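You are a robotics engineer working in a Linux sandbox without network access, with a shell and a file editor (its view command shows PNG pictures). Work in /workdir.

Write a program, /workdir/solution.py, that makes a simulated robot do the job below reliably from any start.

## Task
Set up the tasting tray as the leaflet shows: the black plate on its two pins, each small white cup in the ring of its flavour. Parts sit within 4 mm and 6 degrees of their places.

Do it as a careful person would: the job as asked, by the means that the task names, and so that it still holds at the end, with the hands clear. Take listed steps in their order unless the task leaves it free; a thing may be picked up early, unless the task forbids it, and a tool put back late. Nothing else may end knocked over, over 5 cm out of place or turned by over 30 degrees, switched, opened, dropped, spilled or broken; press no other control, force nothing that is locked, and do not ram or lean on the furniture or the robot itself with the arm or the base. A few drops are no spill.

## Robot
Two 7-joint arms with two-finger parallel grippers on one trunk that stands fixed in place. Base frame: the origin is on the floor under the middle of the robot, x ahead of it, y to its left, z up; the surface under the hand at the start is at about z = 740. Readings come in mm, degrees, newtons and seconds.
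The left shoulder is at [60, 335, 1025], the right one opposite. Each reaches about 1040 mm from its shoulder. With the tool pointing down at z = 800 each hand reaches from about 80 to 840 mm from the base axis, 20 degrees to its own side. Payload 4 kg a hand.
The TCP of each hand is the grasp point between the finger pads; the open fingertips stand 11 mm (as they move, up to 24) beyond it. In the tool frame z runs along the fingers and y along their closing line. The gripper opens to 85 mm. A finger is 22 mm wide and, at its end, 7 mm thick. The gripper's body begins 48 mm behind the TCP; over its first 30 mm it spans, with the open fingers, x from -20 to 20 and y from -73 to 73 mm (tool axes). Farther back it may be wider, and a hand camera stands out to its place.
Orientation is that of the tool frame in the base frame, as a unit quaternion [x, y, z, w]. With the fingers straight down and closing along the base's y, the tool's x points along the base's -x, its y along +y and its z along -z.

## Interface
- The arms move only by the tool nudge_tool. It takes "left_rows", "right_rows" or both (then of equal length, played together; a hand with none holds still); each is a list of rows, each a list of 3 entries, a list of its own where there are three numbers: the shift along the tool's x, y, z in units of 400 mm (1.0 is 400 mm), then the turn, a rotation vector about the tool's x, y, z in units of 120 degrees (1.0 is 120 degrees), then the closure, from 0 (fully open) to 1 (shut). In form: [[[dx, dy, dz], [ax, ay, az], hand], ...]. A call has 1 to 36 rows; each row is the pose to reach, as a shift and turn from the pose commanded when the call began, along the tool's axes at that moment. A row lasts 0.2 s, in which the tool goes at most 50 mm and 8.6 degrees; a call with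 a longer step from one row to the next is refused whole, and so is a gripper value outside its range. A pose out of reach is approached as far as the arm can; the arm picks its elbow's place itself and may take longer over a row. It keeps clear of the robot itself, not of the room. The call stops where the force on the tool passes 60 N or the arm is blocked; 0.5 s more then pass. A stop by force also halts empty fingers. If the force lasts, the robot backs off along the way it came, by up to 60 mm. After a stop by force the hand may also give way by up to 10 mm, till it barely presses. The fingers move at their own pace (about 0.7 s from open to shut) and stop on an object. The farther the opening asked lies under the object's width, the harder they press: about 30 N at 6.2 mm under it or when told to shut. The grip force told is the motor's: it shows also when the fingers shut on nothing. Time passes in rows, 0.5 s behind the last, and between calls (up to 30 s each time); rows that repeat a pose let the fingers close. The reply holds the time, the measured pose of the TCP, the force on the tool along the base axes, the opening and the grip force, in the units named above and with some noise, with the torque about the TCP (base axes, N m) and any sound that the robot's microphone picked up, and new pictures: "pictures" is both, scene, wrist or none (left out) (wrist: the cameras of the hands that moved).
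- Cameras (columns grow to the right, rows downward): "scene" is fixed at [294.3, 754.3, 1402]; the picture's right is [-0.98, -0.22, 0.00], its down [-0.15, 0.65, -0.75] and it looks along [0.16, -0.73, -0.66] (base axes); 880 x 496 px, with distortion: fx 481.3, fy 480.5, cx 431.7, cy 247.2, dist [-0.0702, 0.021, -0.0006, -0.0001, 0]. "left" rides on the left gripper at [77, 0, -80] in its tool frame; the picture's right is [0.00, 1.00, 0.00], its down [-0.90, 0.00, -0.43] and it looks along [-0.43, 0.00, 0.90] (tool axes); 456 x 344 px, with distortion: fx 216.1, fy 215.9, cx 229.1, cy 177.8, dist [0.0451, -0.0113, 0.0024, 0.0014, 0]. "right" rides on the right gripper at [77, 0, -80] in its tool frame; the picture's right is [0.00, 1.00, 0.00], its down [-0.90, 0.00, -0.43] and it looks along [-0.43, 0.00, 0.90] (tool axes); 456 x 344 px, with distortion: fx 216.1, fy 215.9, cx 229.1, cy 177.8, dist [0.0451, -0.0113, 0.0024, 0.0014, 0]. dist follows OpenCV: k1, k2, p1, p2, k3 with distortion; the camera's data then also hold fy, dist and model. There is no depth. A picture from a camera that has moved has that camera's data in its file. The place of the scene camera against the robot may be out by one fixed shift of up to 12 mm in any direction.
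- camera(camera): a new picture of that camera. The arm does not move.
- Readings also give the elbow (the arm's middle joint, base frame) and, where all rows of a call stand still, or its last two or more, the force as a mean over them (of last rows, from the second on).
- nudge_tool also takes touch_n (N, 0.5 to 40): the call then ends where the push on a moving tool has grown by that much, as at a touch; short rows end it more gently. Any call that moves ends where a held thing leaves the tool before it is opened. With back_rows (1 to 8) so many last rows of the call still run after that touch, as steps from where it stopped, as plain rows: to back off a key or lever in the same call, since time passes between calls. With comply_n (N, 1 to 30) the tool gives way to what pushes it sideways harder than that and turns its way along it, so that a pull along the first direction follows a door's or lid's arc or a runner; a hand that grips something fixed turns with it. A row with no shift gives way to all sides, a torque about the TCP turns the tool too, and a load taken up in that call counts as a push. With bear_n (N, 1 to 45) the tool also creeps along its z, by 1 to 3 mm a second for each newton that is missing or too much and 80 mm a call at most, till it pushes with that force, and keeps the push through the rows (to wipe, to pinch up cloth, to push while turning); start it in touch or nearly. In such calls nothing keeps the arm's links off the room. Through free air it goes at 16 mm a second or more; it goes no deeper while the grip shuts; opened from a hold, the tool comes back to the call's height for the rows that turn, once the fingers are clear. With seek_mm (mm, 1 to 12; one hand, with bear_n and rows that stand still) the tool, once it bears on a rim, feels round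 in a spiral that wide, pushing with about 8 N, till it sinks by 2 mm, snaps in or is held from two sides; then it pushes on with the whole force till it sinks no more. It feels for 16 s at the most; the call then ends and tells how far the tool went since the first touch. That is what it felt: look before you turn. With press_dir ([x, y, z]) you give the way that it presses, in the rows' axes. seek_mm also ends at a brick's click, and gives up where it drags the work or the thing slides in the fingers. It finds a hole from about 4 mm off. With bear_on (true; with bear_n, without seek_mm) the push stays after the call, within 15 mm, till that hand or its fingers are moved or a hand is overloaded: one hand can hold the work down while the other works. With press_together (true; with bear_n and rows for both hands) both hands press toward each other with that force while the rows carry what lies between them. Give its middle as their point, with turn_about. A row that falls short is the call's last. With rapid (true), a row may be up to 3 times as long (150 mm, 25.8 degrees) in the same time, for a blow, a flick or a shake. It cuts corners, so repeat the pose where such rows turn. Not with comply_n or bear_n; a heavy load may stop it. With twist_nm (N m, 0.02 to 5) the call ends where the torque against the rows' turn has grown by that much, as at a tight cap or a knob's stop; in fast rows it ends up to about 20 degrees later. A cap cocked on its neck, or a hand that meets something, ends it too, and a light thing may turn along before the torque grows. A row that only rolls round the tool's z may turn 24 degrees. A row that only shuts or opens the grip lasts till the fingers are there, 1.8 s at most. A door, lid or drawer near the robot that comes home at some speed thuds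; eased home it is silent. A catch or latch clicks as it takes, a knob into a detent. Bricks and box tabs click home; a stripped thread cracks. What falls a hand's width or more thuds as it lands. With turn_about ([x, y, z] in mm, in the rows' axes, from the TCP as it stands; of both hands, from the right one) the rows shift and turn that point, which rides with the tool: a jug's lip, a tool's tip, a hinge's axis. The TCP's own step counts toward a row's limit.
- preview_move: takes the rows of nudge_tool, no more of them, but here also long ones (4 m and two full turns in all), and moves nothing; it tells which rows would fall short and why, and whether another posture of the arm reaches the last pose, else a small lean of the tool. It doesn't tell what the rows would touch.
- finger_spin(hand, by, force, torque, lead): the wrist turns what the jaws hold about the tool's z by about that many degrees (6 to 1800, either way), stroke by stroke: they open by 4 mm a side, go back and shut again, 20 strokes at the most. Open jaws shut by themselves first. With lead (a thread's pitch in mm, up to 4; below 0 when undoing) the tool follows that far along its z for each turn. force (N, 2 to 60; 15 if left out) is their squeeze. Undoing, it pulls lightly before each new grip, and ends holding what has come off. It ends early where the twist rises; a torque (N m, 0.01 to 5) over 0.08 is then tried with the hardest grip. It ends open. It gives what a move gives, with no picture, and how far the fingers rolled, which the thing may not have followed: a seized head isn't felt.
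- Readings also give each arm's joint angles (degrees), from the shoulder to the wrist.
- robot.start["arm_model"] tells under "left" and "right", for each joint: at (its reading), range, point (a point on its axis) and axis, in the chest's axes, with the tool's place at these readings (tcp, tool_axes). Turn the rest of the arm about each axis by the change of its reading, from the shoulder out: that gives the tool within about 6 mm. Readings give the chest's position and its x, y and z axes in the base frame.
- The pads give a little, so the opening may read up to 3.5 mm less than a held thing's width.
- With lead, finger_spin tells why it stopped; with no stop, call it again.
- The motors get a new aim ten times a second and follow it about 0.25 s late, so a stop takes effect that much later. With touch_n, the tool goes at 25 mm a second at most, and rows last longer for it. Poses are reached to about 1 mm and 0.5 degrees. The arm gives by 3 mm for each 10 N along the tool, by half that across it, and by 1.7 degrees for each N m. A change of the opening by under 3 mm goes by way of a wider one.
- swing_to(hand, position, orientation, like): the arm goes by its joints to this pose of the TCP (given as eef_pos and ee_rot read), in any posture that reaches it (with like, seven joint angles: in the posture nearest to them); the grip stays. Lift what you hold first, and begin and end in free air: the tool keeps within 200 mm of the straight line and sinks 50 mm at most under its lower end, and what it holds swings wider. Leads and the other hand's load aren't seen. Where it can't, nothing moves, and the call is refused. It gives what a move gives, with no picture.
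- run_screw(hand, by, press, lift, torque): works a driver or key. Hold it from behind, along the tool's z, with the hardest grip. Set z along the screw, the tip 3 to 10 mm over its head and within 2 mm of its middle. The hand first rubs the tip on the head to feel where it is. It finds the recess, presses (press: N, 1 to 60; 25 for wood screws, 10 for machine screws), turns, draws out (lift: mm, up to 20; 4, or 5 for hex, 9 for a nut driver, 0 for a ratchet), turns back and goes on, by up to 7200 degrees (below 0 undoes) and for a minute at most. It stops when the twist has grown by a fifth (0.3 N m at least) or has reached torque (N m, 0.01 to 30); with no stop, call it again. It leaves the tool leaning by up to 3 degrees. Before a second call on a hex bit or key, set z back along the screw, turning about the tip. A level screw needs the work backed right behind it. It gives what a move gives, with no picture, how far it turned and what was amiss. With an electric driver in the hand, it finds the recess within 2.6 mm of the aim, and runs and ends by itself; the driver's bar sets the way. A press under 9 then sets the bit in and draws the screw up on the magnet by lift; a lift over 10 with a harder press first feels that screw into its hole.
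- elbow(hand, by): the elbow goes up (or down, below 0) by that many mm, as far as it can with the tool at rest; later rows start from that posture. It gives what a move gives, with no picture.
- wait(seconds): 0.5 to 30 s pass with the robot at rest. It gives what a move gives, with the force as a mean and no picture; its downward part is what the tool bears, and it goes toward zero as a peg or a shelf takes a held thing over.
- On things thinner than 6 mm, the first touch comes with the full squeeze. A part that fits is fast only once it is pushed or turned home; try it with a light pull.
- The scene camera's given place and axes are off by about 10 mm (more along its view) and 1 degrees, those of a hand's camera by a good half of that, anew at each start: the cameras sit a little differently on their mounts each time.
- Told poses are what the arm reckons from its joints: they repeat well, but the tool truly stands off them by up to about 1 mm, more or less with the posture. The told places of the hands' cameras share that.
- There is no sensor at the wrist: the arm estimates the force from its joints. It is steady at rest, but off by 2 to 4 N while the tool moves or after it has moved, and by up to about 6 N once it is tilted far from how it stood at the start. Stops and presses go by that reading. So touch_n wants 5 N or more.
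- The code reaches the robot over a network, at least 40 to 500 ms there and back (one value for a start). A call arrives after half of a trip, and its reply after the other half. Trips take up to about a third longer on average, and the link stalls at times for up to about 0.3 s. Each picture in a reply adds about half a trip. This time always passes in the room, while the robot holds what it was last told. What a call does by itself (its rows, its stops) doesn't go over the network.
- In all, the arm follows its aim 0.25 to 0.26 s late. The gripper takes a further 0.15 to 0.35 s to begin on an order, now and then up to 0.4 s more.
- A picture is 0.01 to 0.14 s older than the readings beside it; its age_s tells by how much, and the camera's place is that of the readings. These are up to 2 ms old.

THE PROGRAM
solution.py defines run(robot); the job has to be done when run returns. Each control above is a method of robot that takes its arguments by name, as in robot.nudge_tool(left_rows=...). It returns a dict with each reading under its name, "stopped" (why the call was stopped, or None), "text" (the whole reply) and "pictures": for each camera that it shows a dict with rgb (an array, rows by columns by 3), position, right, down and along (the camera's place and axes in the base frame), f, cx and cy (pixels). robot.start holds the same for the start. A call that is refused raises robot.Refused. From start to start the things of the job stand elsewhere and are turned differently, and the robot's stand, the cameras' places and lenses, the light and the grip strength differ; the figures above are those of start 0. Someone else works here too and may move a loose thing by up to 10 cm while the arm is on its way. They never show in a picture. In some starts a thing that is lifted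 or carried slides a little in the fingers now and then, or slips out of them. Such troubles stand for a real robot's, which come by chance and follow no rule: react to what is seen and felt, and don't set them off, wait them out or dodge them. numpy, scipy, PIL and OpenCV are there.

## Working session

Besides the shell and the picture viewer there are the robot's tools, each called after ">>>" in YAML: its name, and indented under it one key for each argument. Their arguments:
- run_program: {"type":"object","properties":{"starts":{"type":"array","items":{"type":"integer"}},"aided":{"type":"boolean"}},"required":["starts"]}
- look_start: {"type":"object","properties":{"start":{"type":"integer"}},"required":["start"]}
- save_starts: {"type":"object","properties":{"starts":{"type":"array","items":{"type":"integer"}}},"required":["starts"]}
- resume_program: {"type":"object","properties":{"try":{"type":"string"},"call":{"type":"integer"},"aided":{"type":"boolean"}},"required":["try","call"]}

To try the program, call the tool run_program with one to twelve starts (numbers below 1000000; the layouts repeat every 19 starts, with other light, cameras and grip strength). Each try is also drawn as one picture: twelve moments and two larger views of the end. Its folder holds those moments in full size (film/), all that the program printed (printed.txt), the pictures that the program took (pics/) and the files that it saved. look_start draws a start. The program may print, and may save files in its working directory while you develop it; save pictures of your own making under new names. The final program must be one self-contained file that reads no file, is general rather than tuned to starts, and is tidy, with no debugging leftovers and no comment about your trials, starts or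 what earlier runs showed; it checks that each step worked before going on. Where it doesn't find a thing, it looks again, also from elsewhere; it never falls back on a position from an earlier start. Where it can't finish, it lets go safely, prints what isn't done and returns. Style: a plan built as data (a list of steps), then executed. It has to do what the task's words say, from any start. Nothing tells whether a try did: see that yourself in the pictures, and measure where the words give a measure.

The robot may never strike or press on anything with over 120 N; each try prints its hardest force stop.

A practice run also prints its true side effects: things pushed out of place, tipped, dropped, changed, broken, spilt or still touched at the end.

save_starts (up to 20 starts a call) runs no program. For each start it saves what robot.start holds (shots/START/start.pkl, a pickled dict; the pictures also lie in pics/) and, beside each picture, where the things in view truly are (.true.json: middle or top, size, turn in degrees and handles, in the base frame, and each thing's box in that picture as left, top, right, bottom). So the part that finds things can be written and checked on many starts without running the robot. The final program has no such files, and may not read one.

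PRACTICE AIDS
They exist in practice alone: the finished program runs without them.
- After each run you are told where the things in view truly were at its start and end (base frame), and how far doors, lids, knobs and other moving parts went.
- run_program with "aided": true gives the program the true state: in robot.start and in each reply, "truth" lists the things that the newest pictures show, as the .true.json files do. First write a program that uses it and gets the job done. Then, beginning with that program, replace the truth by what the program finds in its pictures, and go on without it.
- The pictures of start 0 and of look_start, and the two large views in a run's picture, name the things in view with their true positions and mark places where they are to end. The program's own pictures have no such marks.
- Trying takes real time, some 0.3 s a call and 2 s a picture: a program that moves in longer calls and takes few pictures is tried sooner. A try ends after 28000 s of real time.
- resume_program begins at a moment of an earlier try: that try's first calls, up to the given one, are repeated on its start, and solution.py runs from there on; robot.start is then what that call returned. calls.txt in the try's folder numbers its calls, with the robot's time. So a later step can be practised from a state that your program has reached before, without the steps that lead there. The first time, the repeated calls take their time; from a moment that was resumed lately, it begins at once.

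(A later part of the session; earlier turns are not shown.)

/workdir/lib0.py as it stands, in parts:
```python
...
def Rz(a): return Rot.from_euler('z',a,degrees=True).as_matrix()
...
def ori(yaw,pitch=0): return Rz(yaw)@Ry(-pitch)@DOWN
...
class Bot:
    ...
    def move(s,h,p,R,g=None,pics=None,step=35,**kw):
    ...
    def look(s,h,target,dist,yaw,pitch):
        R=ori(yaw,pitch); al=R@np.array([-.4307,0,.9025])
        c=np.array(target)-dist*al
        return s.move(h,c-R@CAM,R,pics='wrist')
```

>>> run_program:
  starts: [0]
  aided: true

```text
start 0: the program ran to its end; ended at 46 s after 18 calls; force stops 0; side effects: none; picture: runs/002_start0/film.png
truly, at the start (base frame, mm): wooden tasting board middle [419.0, 30.0, 767.0], turned -14.0 degrees; black ring plate middle [525.0, 356.0, 761.0], turned 97.0 degrees; small white chocolate cup middle [524.0, -156.0, 779.0], turned -102.0 degrees; small white strawberry cup middle [355.0, -205.0, 780.0], turned 114.0 degrees; small white green tea cup middle [631.0, -157.0, 781.0], turned 115.0 degrees; small white mango cup middle [658.0, 27.0, 782.0], turned 74.0 degrees; leaflet middle [824.0, 44.0, 873.0], turned -89.0 degrees
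truly, at the end (base frame, mm): wooden tasting board middle [419.0, 30.0, 767.0], turned -14.0 degrees; black ring plate middle [525.0, 356.0, 761.0], turned 97.0 degrees; small white chocolate cup middle [524.0, -156.0, 779.0], turned -102.0 degrees; small white strawberry cup middle [355.0, -205.0, 780.0], turned 114.0 degrees; small white green tea cup middle [631.0, -157.0, 781.0], turned 115.0 degrees; small white mango cup middle [658.0, 27.0, 782.0], turned 74.0 degrees; spoon carton middle [870.0, -310.0, 770.0], turned -96.0 degrees; leaflet middle [824.0, 44.0, 873.0], turned -89.0 degrees
ft [737.4  44.  893.1] -> [737.2, 44.1, 893.2] None [15.6, 54.1, -28.4, 60.1, 44.5, 53.9, 128.9] [0.2, 0.5, -0.7] 85.3 0.0 13.1
left [737.4 150.  893.1] -> [737.4, 149.5, 893.4] None [2.7, 49.3, -31.3, 72.1, 45.5, 46.4, 132.9] [-0.2, -0.4, -0.5] 85.3 0.1 15.2
left [ 500  150 1000] -> [500.0, 150.2, 1000.2] None [-5.1, 31.5, -45.0, 82.2, 22.4, 75.4, 138.9] [-0.4, 1.3, -0.3] 85.3 0.0 18.1
left [452.9  30.  884.9] -> [452.6, 29.7, 884.2] None [11.8, 56.4, -42.1, 64.6, 16.9, 87.9, 131.6] [1.0, 0.5, -0.6] 85.3 0.0 20.3
left [414.2  30.  851.5] -> [414.9, 30.7, 851.7] None [15.9, 39.8, -37.8, 98.2, 29.4, 52.2, 114.3] [1.4, 0.7, 2.1] 85.3 0.0 22.4
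left [401.6  60.2 854.7] -> [401.5, 60.1, 854.6] None [-4.2, 36.9, -54.6, 117.7, 49.7, 33.0, 158.6] [-0.3, -1.6, -1.6] 85.3 0.0 25.5
left [558.9 356.  874.9] -> [558.5, 356.6, 874.9] None [-18.4, 60.0, -41.2, 57.3, 29.1, 97.8, 163.7] [-0.7, 0.4, 0.6] 85.3 0.0 28.9
left [520.2 356.  841.5] -> [520.6, 355.2, 841.1] None [-31.3, 43.6, -45.9, 99.1, 38.3, 54.1, 149.8] [1.2, 0.5, -0.1] 85.3 0.1 31.1
left [474.2 356.  837.2] -> [474.4, 356.1, 837.1] None [-54.1, 51.9, -76.0, 132.9, 97.2, 49.6, 94.7] [-0.4, 1.1, -0.4] 85.3 0.0 34.5
left [ 500  350 1000] -> [498.7, 349.7, 1000.2] None [-46.4, 49.1, -89.3, 89.2, 49.4, 89.7, 137.0] [-1.2, 0.7, -0.7] 85.3 0.1 36.9
right [ 558.2 -156.   884.9] -> [557.8, -155.9, 884.7] None [-1.8, 66.6, -56.9, 49.0, 35.4, 103.1, 141.2] [-1.6, -3.0, -0.1] 85.3 0.0 39.8
right [ 523.5 -156.   872.4] -> [524.0, -155.9, 873.1] None [-12.2, 50.2, -60.0, 89.8, 45.8, 67.4, 123.1] [0.1, -2.7, 0.3] 85.3 0.0 41.9
right [ 499.  -199.2  876.8] -> [498.0, -199.1, 876.6] None [-47.4, 57.7, -81.3, 118.5, 67.5, 38.6, 174.0] [-1.9, -2.2, -1.9] 85.3 0.1 45.2
time: 45.2
left_eef_pos: [498.9, 349.9, 1000.3]
left_ee_rot: [-0.004, 1.0, 0.001, 0.003]
left_wrist_force: [0.2, 0.5, 0.9]
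left_ft_torque: [-0.03, 0.1, 0.12]
left_opening: 85.3
left_grasp_force: 0.1
left_joint angles: [-46.3, 49.1, -89.2, 89.2, 49.4, 89.8, 137.0]
left_elbow: [268.1, 565.0, 1305.0]
right_eef_pos: [498.0, -199.1, 876.6]
right_ee_rot: [-0.481, 0.838, 0.126, 0.225]
right_wrist_force: [-1.9, -2.2, -1.9]
right_ft_torque: [0.43, -0.27, -0.18]
right_opening: 85.3
right_grasp_force: 0.1
right_joint angles: [-47.4, 57.7, -81.3, 118.5, 67.5, 38.6, 174.0]
right_elbow: [290.0, -597.0, 1255.0]
right joints allow a turn about the tool's z of: [360.0, -10.0]
chest position: [0.2, 0.1, 1024.8]
chest axes: [[1.0, -0.0001, 0.0], [0.0001, 1.0, 0.0], [0.0, 0.0, 1.0]]
```

```bash
cd /workdir; ls runs/002_start0 runs/002_start0/pics; head -c 3000 runs/002_start0/printed.txt; cat runs/002_start0/calls.txt | cut -c1-200; cat > mont.py <<'E'
import sys
from PIL import Image
def mont(files,out,cols=3,scale=1.5,rot=False):
    ims=[f if isinstance(f,Image.Image) else Image.open(f) for f in files]
    w,h=[int(v*scale) for v in ims[0].size]
    W=Image.new('RGB',(w*cols,h*((len(ims)+cols-1)//cols)))
    for i,m in enumerate(ims):
        if rot: m=m.rotate(180)
        W.paste(m.resize((w,h),Image.LANCZOS),(w*(i%cols),h*(i//cols)))
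    W.save(out)
if __name__=='__main__':
    mont(sys.argv[5:],sys.argv[1],int(sys.argv[2]),float(sys.argv[3]),int(sys.argv[4]))
E
python3 mont.py pics/a.png 3 1.4 1 $(ls runs/002_start0/pics/*left.png | head -7|tail -6)
```

```text
runs/002_start0:
calls.txt
film
film.png
pics
printed.txt
shot00.pkl
shot01.pkl
shot02.pkl
shot03.pkl
shot04.pkl
shot05.pkl
shot06.pkl
shot07.pkl
shot08.pkl
shot09.pkl
shot10.pkl
shot11.pkl
shot12.pkl
shot13.pkl
shot14.pkl
shot15.pkl
solution.py

runs/002_start0/pics:
000_left.json
000_left.png
000_right.json
000_right.png
000_scene.json
000_scene.png
001_left.json
001_left.png
002_left.json
002_left.png
003_left.json
003_left.png
005_left.json
005_left.png
006_left.json
006_left.png
007_left.json
007_left.png
009_left.json
009_left.png
012_left.json
012_left.png
013_left.json
013_left.png
014_left.json
014_left.png
016_left.json
016_left.png
017_left.json
017_left.png
019_left.json
019_left.png
022_right.json
022_right.png
023_right.json
023_right.png
025_right.json
025_right.png
[{'name': 'wooden tasting board', 'centre': [419.0, 30.0, 767.0], 'size': [200.0, 200.0, 54.0], 'yaw': -14.0, 'tilt': 0, 'foot_top_z': [740.0, 794.0]}, {'name': 'black ring plate', 'centre': [525.0, 356.0, 761.0], 'size': [194.0, 194.0, 42.0], 'yaw': 97.0, 'tilt': 0, 'foot_top_z': [740.0, 782.0]}, {'name': 'small white chocolate cup', 'centre': [524.0, -156.0, 779.0], 'size': [57.0, 57.0, 79.0], 'yaw': -102.0, 'tilt': 0, 'foot_top_z': [740.0, 819.0]}, {'name': 'small white strawberry cup', 'centre': [355.0, -205.0, 780.0], 'size': [57.0, 57.0, 81.0], 'yaw': 114.0, 'tilt': 0, 'foot_top_z': [740.0, 821.0]}, {'name': 'small white green tea cup', 'centre': [631.0, -157.0, 781.0], 'size': [57.0, 57.0, 82.0], 'yaw': 115.0, 'tilt': 0, 'foot_top_z': [740.0, 822.0]}, {'name':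 'small white mango cup', 'centre': [658.0, 27.0, 782.0], 'size': [57.0, 57.0, 84.0], 'yaw': 74.0, 'tilt': 0, 'foot_top_z': [740.0, 824.0]}, {'name': 'leaflet', 'centre': [824.0, 44.0, 873.0], 'size': [420.0, 193.0, 265.0], 'yaw': -89.0, 'tilt': 0, 'foot_top_z': [740.0, 1005.0]}]
left [638.5  44.  992.9] -> [638.4, 43.8, 992.4] None [20.6, 32.3, -24.4, 87.9, 54.4, 43.9, 106.9] [-1.6, 0.7, 0.4] 85.3 0.0 2.4
left [773.8 150.  975.9] -> [774.6, 150.4, 976.9] None [4.4, 42.9, -27.6, 72.9, 50.2, 40.4, 128.8] [1.0, -1.1, 0.0] 85.3 0.0 4.9
left [773.8  44.  975.9] -> [773.5, 43.1, 975.8] None [16.9, 48.2, -25.7, 61.7, 51.0, 48.5, 124.0] [-0.4, 0.7, 0.1] 85.3 0.0 7.0
left [773.8 -60.  975.9] -> [773.5, -59.6, 976.2] None [28.7, 57.1, -24.7, 42.1, 50.2, 59.5, 125.1] [-0.6, 1.1, 0.0] 85.3 0.1 9.1
left [737.4 -60.  893.1] -> [737.7, -59.7, 893.1] None [27.1, 62.2, -27.9, 41.5, 44.5, 63.4, 128.3] [0.0, 1.6, 1.3] 85.3 0.0 11.0
left [737.4  44.  893.1] -> [737.2, 44.1, 893.2] None [15.6, 54.1, -28.4, 60.1, 44.5, 53.9, 128.9] [0.2, 0.5, -0.7] 85.3 0.0 13.1
left [737.4 150.  893.1] -> [737.4, 149.5, 893.4] None [2.7, 49.3, -31.3, 72.1, 45.5, 46.4, 132.9] [-0.2, -0.4, -0.5] 85.3 0.1 15.2
left [ 500  150 1000] -> [500.0, 150.2, 1000.2] None [-5.1, 31.5, -45.0, 82.2, 22.4, 75.4, 138.9] [-0.4, 1.3, -0.3] 85.3 0.0 18.1
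left [452.9  30.  884.9] -> [452.6, 29.7, 884.2] None [11.8, 56.4, -42.1, 64.6, 16.9, 87.9, 131.6] [1.0, 0.5, -0.6] 85.3 0.0 20.3
left [414.2  30.  851.5] -> [414.9, 30.7, 851.7] None [15.9, 39.8, -37.8, 98.2, 29.4, 52.2, 114.3] [1.4, 0.7, 2.1] 85.3 0.0 22.4
left [401.6  60.2 854.7] -> [401.5, 60.1, 854.6] None [-4.2, 36.9, -54.6, 117.7, 49.7, 33.0, 158.6] [-0.3, -1.6, -1.6] 85.3 0.0 25.5
left [558.9 356.  874.9] -> [558.5, 356.6, 874.9] None [-18.4, 60.0, -41.2, 57.3, 29.1, 97.8, 163.7] [-0.7, 0.4, 0.6] 85.3 0.0 28.9
left [520.2 356.  841.5] -> [520.6, 355.2, 841.1] None [-31.3, 43.6, -45.9, 99.1, 38.3, 54.1, 149.8] [1.2, 0.5, -0.1] 85.3 0.1 31.1
left [474.2 356.  837.2] -> [474.4, 356.1, 837.1] None [-54.1, 51.9, -76.0, 132.9, 97.2, 49.6, 94.7] [-0.4, 1.1, -0.4] 85.3 0.0 34.5
left [ 500  350 1000] -> [498.7, 349.7, 1000.2] None [-46.4, 49.1, -89.3, 89.2, 49.4, 89.7, 137.0] [-1.2, 0.7, -0.1 2.4 s nudge_tool
2 4.9 s nudge_tool
3 7.0 s nudge_tool
4 9.1 s nudge_tool
5 11.0 s nudge_tool
6 13.1 s nudge_tool
7 15.2 s nudge_tool
8 18.1 s nudge_tool
9 20.3 s nudge_tool
10 22.4 s nudge_tool
11 25.5 s nudge_tool
12 28.9 s nudge_tool
13 31.1 s nudge_tool
14 34.5 s nudge_tool
15 36.9 s nudge_tool
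16 39.8 s nudge_tool
17 41.9 s nudge_tool
18 45.2 s nudge_tool
```

View /workdir/pics/a.png

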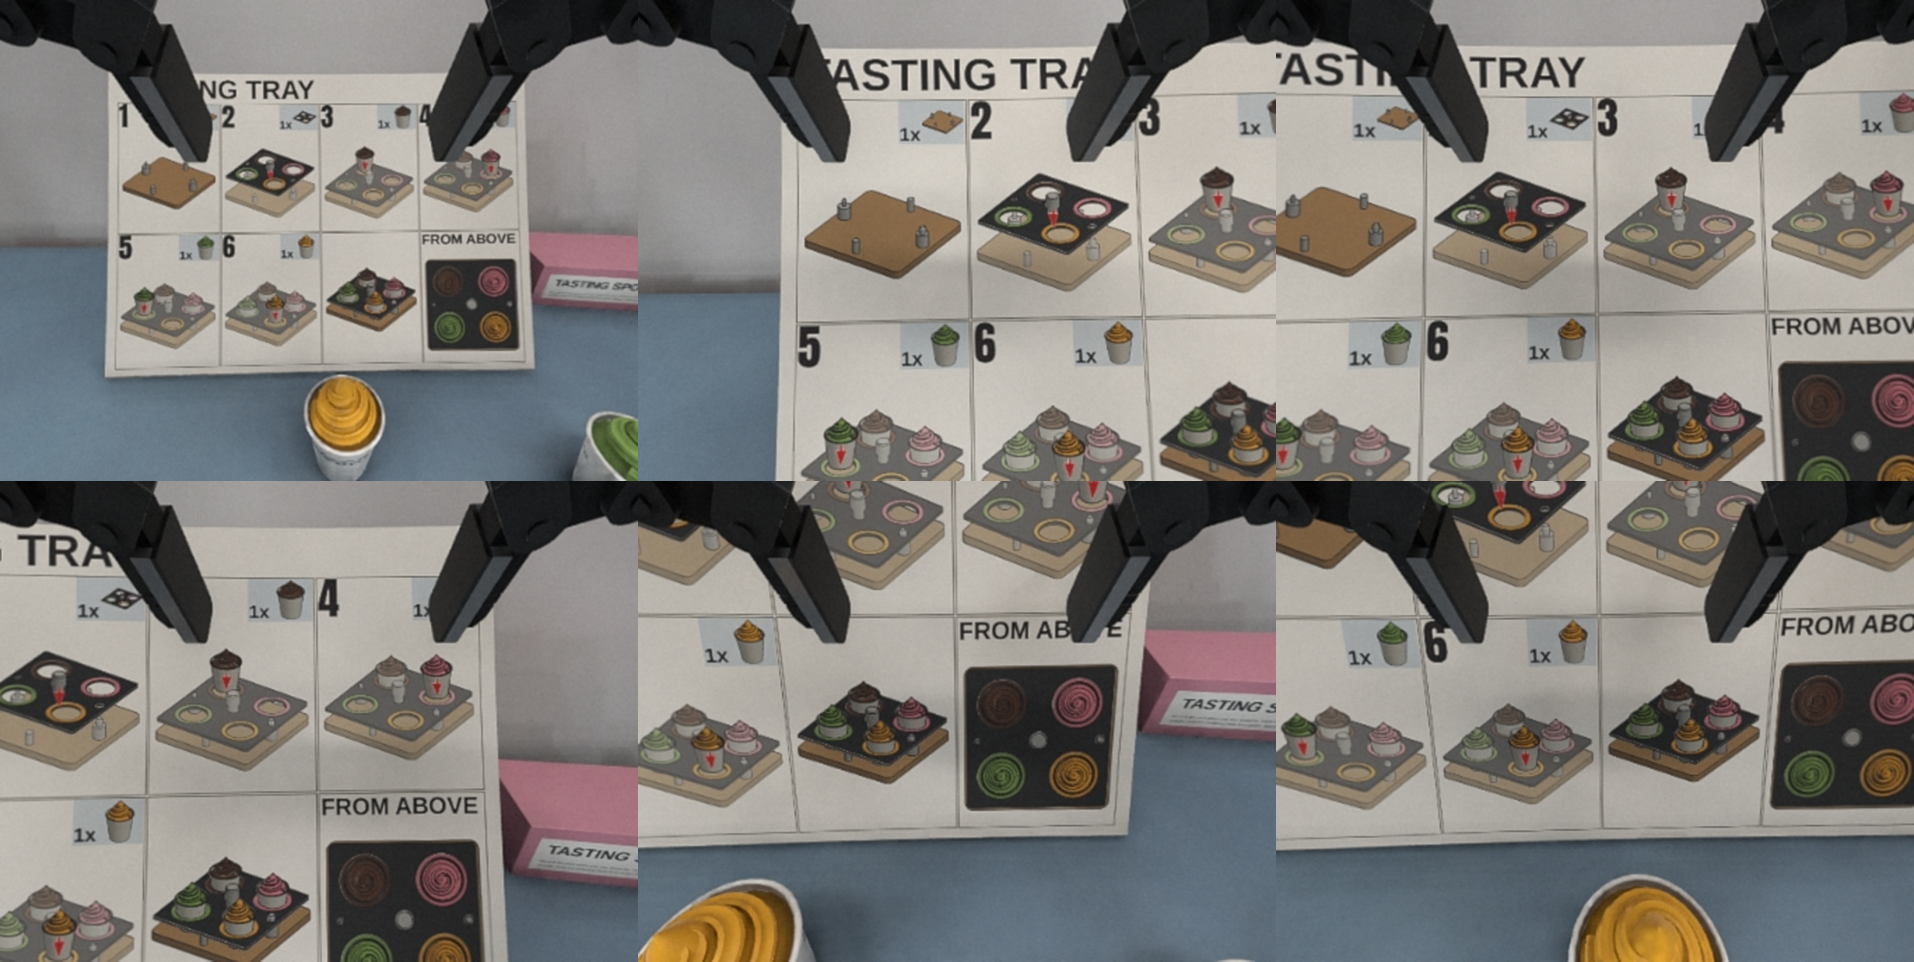

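```bash
cd /workdir; P=runs/002_start0/pics; python3 mont.py pics/a.png 3 1.4 1 $P/01[234679]_left.png $P/02*_right.png
```

```text
(no output)
```

View /workdir/pics/a.png

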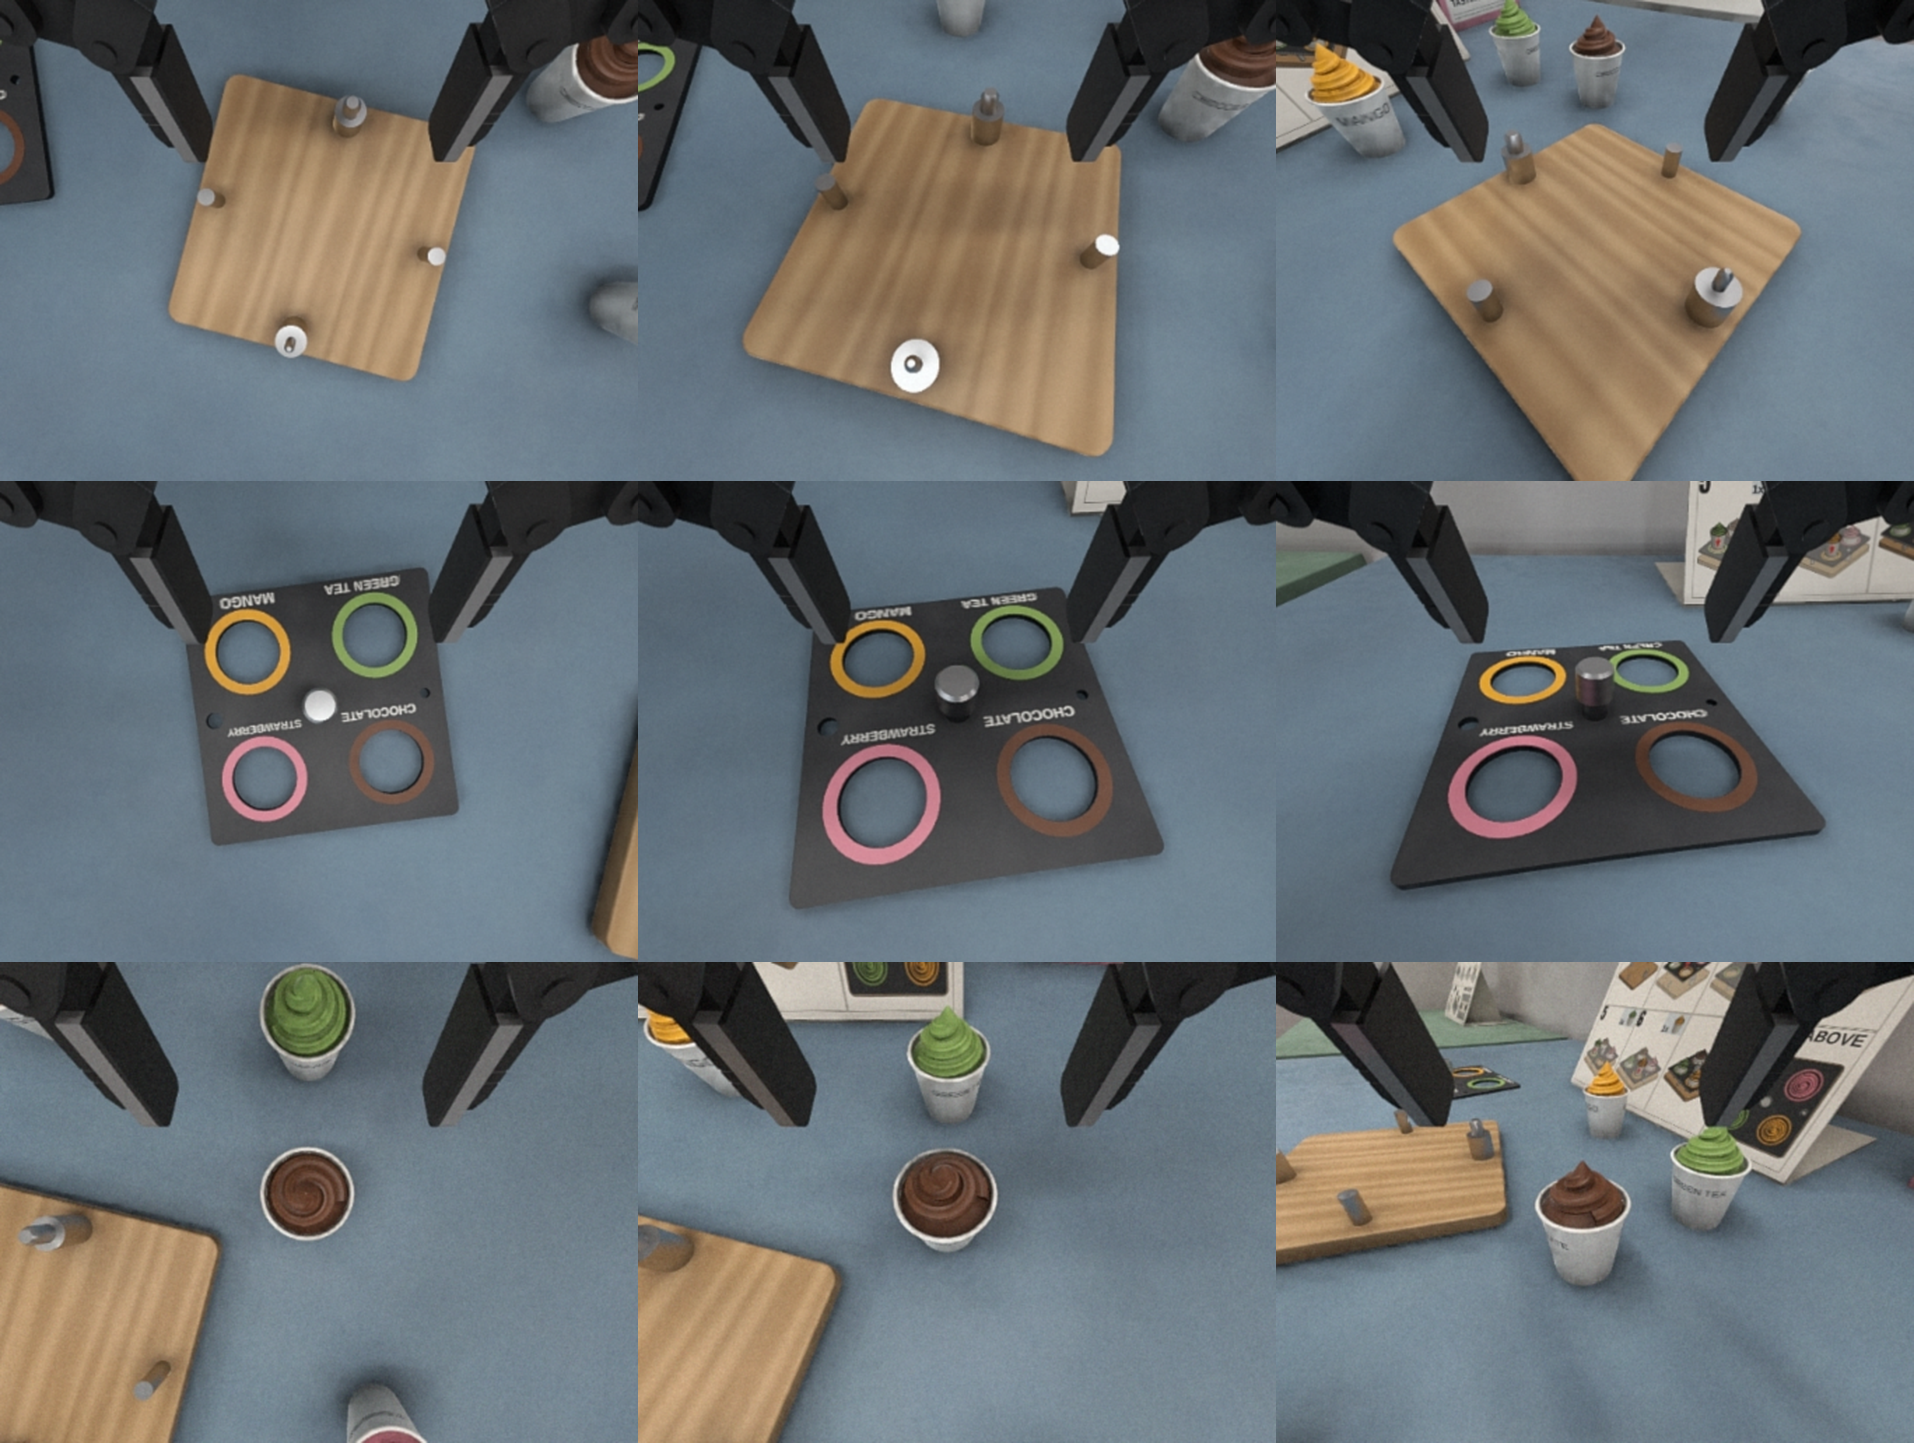

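```bash
cd /workdir; cat > geo.py <<'E'
import numpy as np, cv2, pickle
from lib0 import *
def project(pic,P):
    P=np.asarray(P,float); R=np.array([pic['right'],pic['down'],pic['along']])
    q=(P-pic['position'])@R.T
    x=q[...,0]/q[...,2]; y=q[...,1]/q[...,2]; r2=x*x+y*y
    k1,k2,p1,p2,k3=pic['dist']
    s=1+r2*(k1+r2*(k2+r2*k3))
    return np.stack([pic['f']*(x*s+2*p1*x*y+p2*(r2+2*x*x))+pic['cx'],pic['fy']*(y*s+p1*(r2+2*y*y)+2*p2*x*y)+pic['cy']],-1)
def ortho(pic,c,yaw,z,half,res):
    n=int(2*half/res); u=(np.arange(n)-n/2)*res
    X,Y=np.meshgrid(u,-u)
    P=np.stack([X,Y,0*X],-1)@Rz(yaw).T+[c[0],c[1],z]
    uv=project(pic,P).astype(np.float32)
    return cv2.remap(pic['rgb'],uv[...,0],uv[...,1],cv2.INTER_CUBIC)
def grid(im,half,res,step=20):
    im=im.copy(); n=im.shape[0]
    for v in range(-int(half//step)*step,int(half)+1,step):
        k=int(n/2+v/res)
        if 0<=k<n: im[k,::4]=(255,0,0); im[::4,k]=(255,0,0)
    return im
E
cat > t.py <<'E'
from geo import *
from PIL import Image
from mont import mont
L=lambda n:pickle.load(open(f'runs/002_start0/shot{n:02d}.pkl','rb'))
for n in range(7,16):
    s=L(n); h=list(s['pictures'])[0]; p=s['pictures'][h]
    R=Rot.from_quat(s[h+'_ee_rot']).as_matrix()
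    print(h,R.T@(p['position']-s[h+'_eef_pos']),R.T@p['along'],R.T@p['right'],p['age_s'],p['position'],p['along'])
ims=[grid(ortho(L(7)['pictures']['left'],[419,30],-14,758,120,.27),120,.27),grid(ortho(L(10)['pictures']['left'],[525,356],97,746,120,.27),120,.27)]
mont([Image.fromarray(i) for i in ims],'pics/a.png',2,1)
for s in range(19):
    st=pickle.load(open(f'shots/{s}/start.pkl','rb'))
    print([[p[k] for k in('f','fy','cx','cy','dist')] for p in st['pictures'].values()][1:])
E
python3 t.py | head -14
```

```text
left [ 76.42346064  -0.3870572  -80.28726456] [-0.43049278 -0.00139393  0.90253195] [-6.69194435e-04  1.00002530e+00  1.29934499e-03] 0.05 [417.4  28.4 989.3] [ 0.0075  0.0058 -0.9999]
left [ 76.4602458   -0.48073739 -80.04579754] [-4.30505962e-01 -8.82112979e-04  9.02562340e-01] [-2.07599524e-04  1.00002280e+00  7.99524005e-04] 0.044 [338.6  30.7 931.9] [ 0.4287 -0.0063 -0.9034]
left [ 76.32411767   0.37670282 -79.60638892] [-4.31800997e-01 -8.39000818e-04  9.01887961e-01] [6.14187642e-04 9.99915443e-01 1.29208589e-03] 0.022 [354.6 141.9 911.8] [ 0.3265 -0.5621 -0.7598]
left [ 76.24175812  -0.57918671 -80.14311487] [-0.42943568 -0.00180013  0.90313561] [-0.00114225  1.00001421  0.00133658] 0.05 [523.4 356.4 979.8] [ 0.0063 -0.0057 -1.    ]
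left [ 76.39788724  -0.81276408 -80.00845106] [-0.43029656 -0.00146106  0.90271376] [5.0001860e-04 1.0000186e+00 1.8000744e-03] 0.03 [444.2 353.9 921.1] [ 0.4303  0.0049 -0.9027]
left [ 76.6808901   -0.55286239 -79.755222  ] [-4.30644813e-01  7.63725752e-04  9.02571749e-01] [2.02426337e-03 1.00002017e+00 2.43855808e-04] 0.045 [371.4 356.1 877.5] [ 0.7685 -0.0052 -0.6399]
right [ 76.23467129   0.87124043 -79.89396619] [-0.42994659 -0.00270093  0.90290034] [-6.94520213e-04  1.00000839e+00  2.69383569e-03] 0.037 [ 522.4 -154.8  989.3] [ 0.0088 -0.0036 -1.    ]
right [ 76.55512034   1.03111005 -79.74478266] [-0.43071515 -0.00234995  0.90244508] [-0.00150008  1.00001999  0.00200504] 0.045 [ 447.6 -155.8  953. ] [ 0.4289  0.0047 -0.9033]
right [ 7.64019960e+01 -6.11297202e-02 -7.90850256e+01] [-4.29956934e-01 -3.27242512e-04  9.02907491e-01] [-3.43125429e-04  9.99934488e-01  2.28220409e-04] 0.036 [ 444.5 -290.2  907.1] [ 0.4188  0.7081 -0.5686]
[[216.1, 215.9, 229.1, 177.8, array([ 0.0451, -0.0113,  0.0024,  0.0014,  0.    ])], [216.1, 215.9, 229.1, 177.8, array([ 0.0451, -0.0113,  0.0024,  0.0014,  0.    ])]]
[[216.1, 215.9, 229.1, 177.8, array([ 0.0451, -0.0113,  0.0024,  0.0014,  0.    ])], [216.1, 215.9, 229.1, 177.8, array([ 0.0451, -0.0113,  0.0024,  0.0014,  0.    ])]]
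[[216.1, 215.9, 229.1, 177.8, array([ 0.0451, -0.0113,  0.0024,  0.0014,  0.    ])], [216.1, 215.9, 229.1, 177.8, array([ 0.0451, -0.0113,  0.0024,  0.0014,  0.    ])]]
[[216.1, 215.9, 229.1, 177.8, array([ 0.0451, -0.0113,  0.0024,  0.0014,  0.    ])], [216.1, 215.9, 229.1, 177.8, array([ 0.0451, -0.0113,  0.0024,  0.0014,  0.    ])]]
[[216.1, 215.9, 229.1, 177.8, array([ 0.0451, -0.0113,  0.0024,  0.0014,  0.    ])], [216.1, 215.9, 229.1, 177.8, array([ 0.0451, -0.0113,  0.0024,  0.0014,  0.    ])]]
```

View /workdir/pics/a.png

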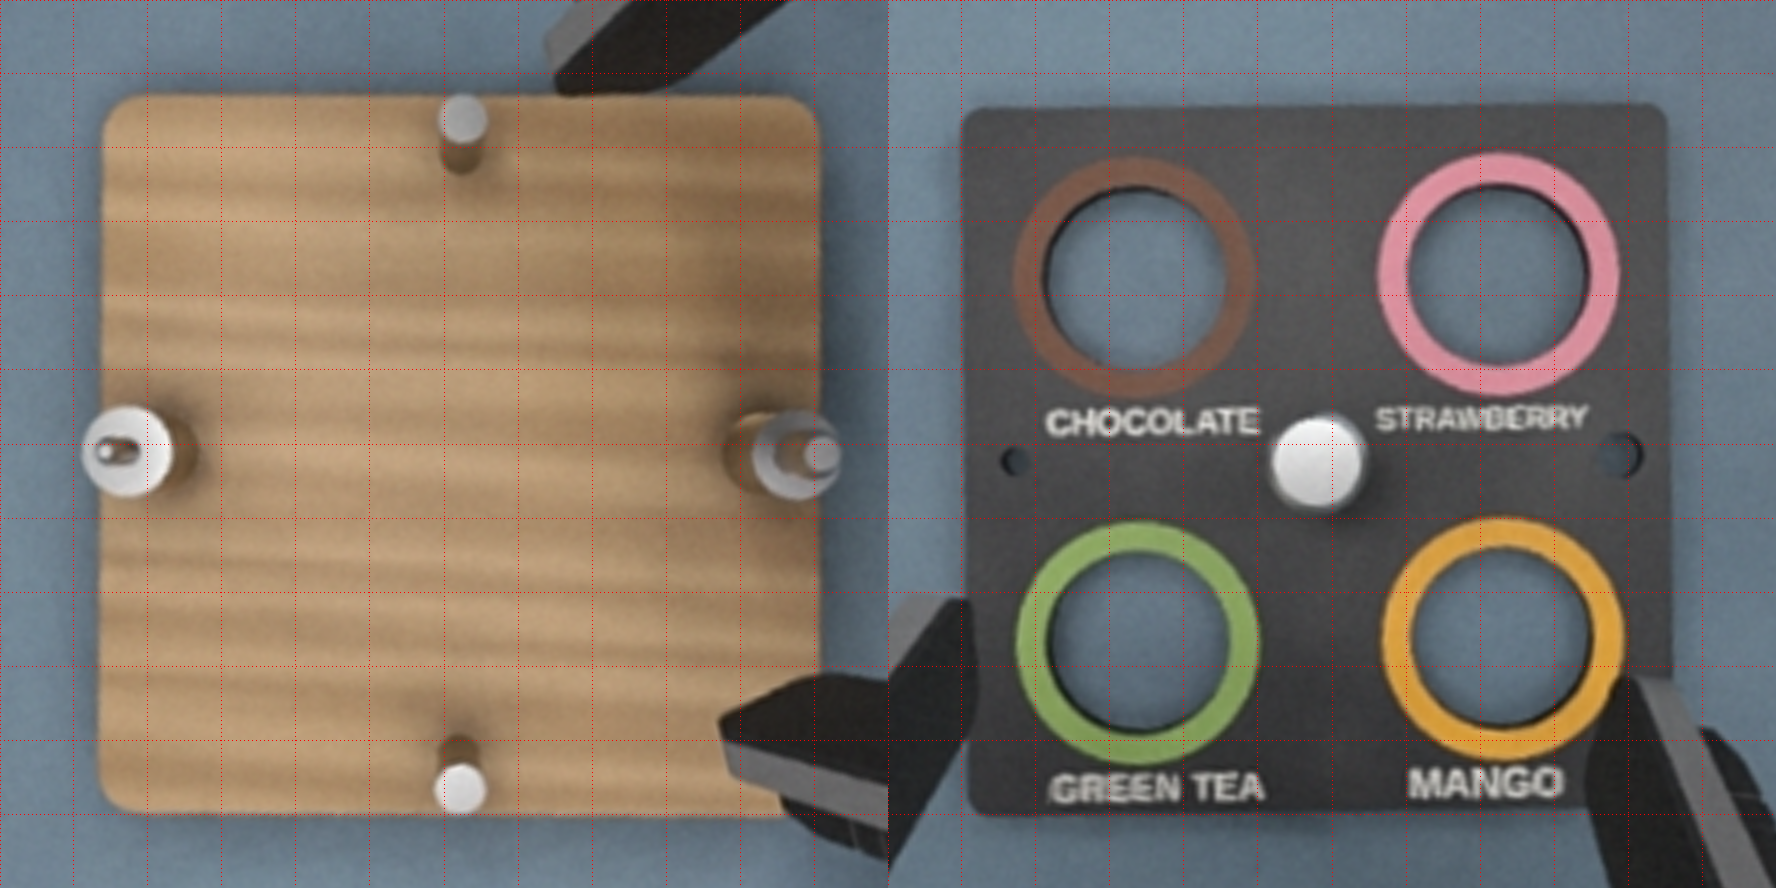

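```bash
cd /workdir; cat lib0.py > solution.py; cat >> solution.py <<'E'
def run(robot):
    b=Bot(robot)
    b.move('left',[450,130,1000],ori(0))
    b.move('right',[450,-250,1050],ori(-90))
    b.move('right',[450,-250,1050],ori(-180))
    b.move('right',[450,-250,1050],ori(-270))
    b.move('right',[450,-150,1100],ori(-270,-60))
    b.look('right',[450,130,1100],330,-270,-105)
    b.move('left',[450,130,1000],ori(90))
    b.look('right',[450,130,1100],330,-270,-105)
    for g in (.2,.33,.72,1):
        b.move('left',[450,130,1000],ori(90),g=g)
        b.move('left',[450,130,1000],ori(90),g=g,pics='wrist')
        b.look('right',[450,130,1100],330,-270,-105)
    print(robot.preview_move(left_rows=[[[0,0,-.1],[0,0,0],0],[[0,-2,-.1],[0,0,0],0],[[0,0,-.1],[0,0,1.4],0]]))
    r=robot.camera(camera='left'); print({k:v for k,v in r.items() if k!='pictures'})
    r=robot.wait(seconds=.5); print({k:v for k,v in r.items() if k!='pictures'})
E
cat > t.py <<'E'
from geo import *
import json
from PIL import Image
from mont import mont
ims=[]
for s in range(19):
    st=pickle.load(open(f'shots/{s}/start.pkl','rb'))
    print(s,st['left_joint angles'],st['right_joint angles'])
    ims.append(Image.fromarray(st['pictures']['scene']['rgb']))
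mont(ims[7:],'pics/a.png',3,.74)
E
python3 t.py
```

```text
0 [1.1, 23.1, -42.1, 80.8, 15.3, 81.8, 137.0] [-39.4, 30.6, -77.5, 82.5, 29.8, 90.2, 144.0]
1 [-2.6, 20.2, -21.7, 83.1, 7.4, 78.2, 160.6] [-35.8, 5.2, 7.0, 96.0, -0.7, 78.8, -137.1]
2 [-43.4, 27.4, -72.8, 90.1, 26.4, 82.0, 148.7] [-13.2, 30.7, -50.5, 79.0, 23.4, 81.2, 143.1]
3 [22.3, 24.4, -17.0, 79.1, 7.1, 77.5, 140.5] [32.0, 28.5, 65.4, 81.5, -25.9, 86.1, -147.7]
4 [16.8, 22.6, -22.4, 78.2, 8.6, 80.7, 140.9] [-36.6, 33.4, -77.6, 84.3, 32.5, 87.9, 140.2]
5 [-7.3, 28.0, -40.1, 78.5, 17.9, 79.9, 147.4] [-5.8, 19.3, -43.9, 83.0, 13.3, 83.0, 141.7]
6 [-14.3, 19.5, -34.2, 83.1, 10.8, 81.0, 160.0] [-9.6, 33.0, -46.0, 84.1, 24.2, 73.0, 141.2]
7 [-15.8, 23.4, -43.1, 79.5, 15.8, 83.3, 153.1] [9.5, 21.1, -30.3, 76.9, 10.6, 84.7, 140.9]
8 [-37.0, 34.9, -67.6, 83.7, 32.3, 82.6, 149.1] [12.9, 20.9, -25.7, 76.5, 8.9, 84.6, 142.1]
9 [27.8, 26.8, 54.5, 78.7, -21.6, 85.3, -154.5] [19.5, 21.4, -18.5, 73.8, 6.7, 85.8, 142.8]
10 [6.2, 33.6, -30.2, 76.4, 16.8, 74.3, 143.2] [-44.3, 38.3, -86.5, 92.0, 38.4, 86.2, 135.9]
11 [-10.9, 25.2, -35.9, 88.1, 15.2, 71.7, 152.6] [-37.7, 35.3, -79.7, 86.5, 34.6, 86.8, 138.1]
12 [17.2, 38.1, 61.6, 77.1, -33.1, 83.7, -137.5] [15.0, 21.6, -23.5, 78.4, 8.5, 81.7, 141.8]
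13 [-10.9, 33.7, -51.1, 80.1, 26.1, 78.5, 139.4] [-21.9, 19.3, -60.4, 86.6, 16.8, 83.8, 141.1]
14 [36.5, 33.1, 62.1, 84.9, -29.4, 79.6, -153.0] [10.5, 21.0, -28.0, 80.0, 9.8, 81.5, 141.6]
15 [133.7, -42.9, 87.2, 95.6, 42.9, 87.9, 130.5] [-15.0, 31.5, -50.5, 84.6, 24.6, 75.5, 142.4]
16 [-1.3, 9.2, -23.9, 89.9, 3.8, 81.7, 157.1] [-12.0, 32.3, -48.1, 84.1, 24.5, 74.4, 141.7]
17 [-36.6, 25.0, -64.5, 87.2, 22.7, 82.0, 151.0] [-17.4, 32.8, -57.7, 80.5, 27.5, 81.5, 140.1]
18 [-13.9, 28.0, -41.9, 89.8, 19.5, 69.7, 148.5] [-19.0, 30.5, -51.6, 88.4, 24.6, 73.0, 143.9]
```

>>> run_program:
  starts: [0]
  aided: true

```text
start 0: the program ran to its end; ended at 42 s after 23 calls; force stops 0; side effects: none; picture: runs/003_start0/film.png
truly, at the start (base frame, mm): wooden tasting board middle [419.0, 30.0, 767.0], turned -14.0 degrees; black ring plate middle [525.0, 356.0, 761.0], turned 97.0 degrees; small white chocolate cup middle [524.0, -156.0, 779.0], turned -102.0 degrees; small white strawberry cup middle [355.0, -205.0, 780.0], turned 114.0 degrees; small white green tea cup middle [631.0, -157.0, 781.0], turned 115.0 degrees; small white mango cup middle [658.0, 27.0, 782.0], turned 74.0 degrees; leaflet middle [824.0, 44.0, 873.0], turned -89.0 degrees
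truly, at the end (base frame, mm): wooden tasting board middle [419.0, 30.0, 767.0], turned -14.0 degrees; black ring plate middle [525.0, 356.0, 761.0], turned 97.0 degrees; small white chocolate cup middle [524.0, -156.0, 779.0], turned -102.0 degrees; small white strawberry cup middle [355.0, -205.0, 780.0], turned 114.0 degrees; small white green tea cup middle [631.0, -157.0, 781.0], turned 115.0 degrees; small white mango cup middle [658.0, 27.0, 782.0], turned 74.0 degrees; leaflet middle [824.0, 44.0, 873.0], turned -89.0 degrees
_opening: 0.0\nleft_grasp_force: 21.6\nleft_joint angles: [18.3, 20.6, -12.3, 90.5, 4.8, 69.3, 58.4]\nleft_elbow: [201.0, 288.9, 1419.1]\nright_eef_pos: [450.2, -179.5, 1085.3]\nright_ee_rot: [-0.659, 0.66, -0.254, -0.256]\nright_wrist_force: [1.5, -3.4, 1.9]\nright_mean force: [1.49, -3.25, 1.67]\nright_ft_torque: [0.34, 0.15, -0.23]\nright_opening: 85.3\nright_grasp_force: 0.2\nright_joint angles: [33.8, 33.2, -15.6, 69.7, 36.7, 110.2, -136.7]\nright_elbow: [252.9, -207.1, 1378.1]\nchest position: [0.2, 0.1, 1024.8]\nchest axes: [[1.0, 0.0, 0.0], [0.0, 1.0, 0.0], [0.0, 0.0, 1.0]]', 'time': 41.3, 'left_eef_pos': [449.9, 130.1, 999.9], 'left_ee_rot': [-0.707, 0.707, -0.001, 0.002], 'left_wrist_force': [1.0, 0.4, -0.1], 'left_mean force': [0.82, 0.31, -0.17], 'left_ft_torque': [-0.05, 0.32, 0.21], 'left_opening': 0.0, 'left_grasp_force': 21.6, 'left_joint angles': [18.3, 20.6, -12.3, 90.5, 4.8, 69.3, 58.4], 'left_elbow': [201.0, 288.9, 1419.1], 'right_eef_pos': [450.2, -179.5, 1085.3], 'right_ee_rot': [-0.659, 0.66, -0.254, -0.256], 'right_wrist_force': [1.5, -3.4, 1.9], 'right_mean force': [1.49, -3.25, 1.67], 'right_ft_torque': [0.34, 0.15, -0.23], 'right_opening': 85.3, 'right_grasp_force': 0.2, 'right_joint angles': [33.8, 33.2, -15.6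, 69.7, 36.7, 110.2, -136.7], 'right_elbow': [252.9, -207.1, 1378.1], 'chest position': [0.2, 0.1, 1024.8], 'chest axes': [[1.0, 0.0, 0.0], [0.0, 1.0, 0.0], [0.0, 0.0, 1.0]], 'truth': [{'name': 'wooden tasting board', 'centre': [419.0, 30.0, 767.0], 'size': [200.0, 200.0, 54.0], 'yaw': -14.0, 'tilt': 0, 'foot_top_z': [740.0, 794.0]}, {'name': 'black ring plate', 'centre': [525.0, 356.0, 761.0], 'size': [194.0, 194.0, 42.0], 'yaw': 97.0, 'tilt': 0, 'foot_top_z': [740.0, 782.0]}, {'name': 'small white chocolate cup', 'centre': [524.0, -156.0, 779.0], 'size': [57.0, 57.0, 79.0], 'yaw': -102.0, 'tilt': 0, 'foot_top_z': [740.0, 819.0]}, {'name': 'small white strawberry cup', 'centre': [355.0, -205.0, 780.0], 'size': [57.0, 57.0, 81.0], 'yaw': 114.0, 'tilt': 0, 'foot_top_z': [740.0, 821.0]}, {'name': 'small white green tea cup', 'centre': [631.0, -157.0, 781.0], 'size': [57.0, 57.0, 82.0], 'yaw': 115.0, 'tilt': 0, 'foot_top_z': [740.0, 822.0]}, {'name': 'small white mango cup', 'centre': [658.0, 27.0, 782.0], 'size': [57.0, 57.0, 84.0], 'yaw': 74.0, 'tilt': 0, 'foot_top_z': [740.0, 824.0]}, {'name': 'leaflet', 'centre': [824.0, 44.0, 873.0], 'size': [420.0, 193.0, 265.0], 'yaw': -89.0, 'tilt': 0, 'foot_top_z': [740.0, 1005.0]}]}
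```

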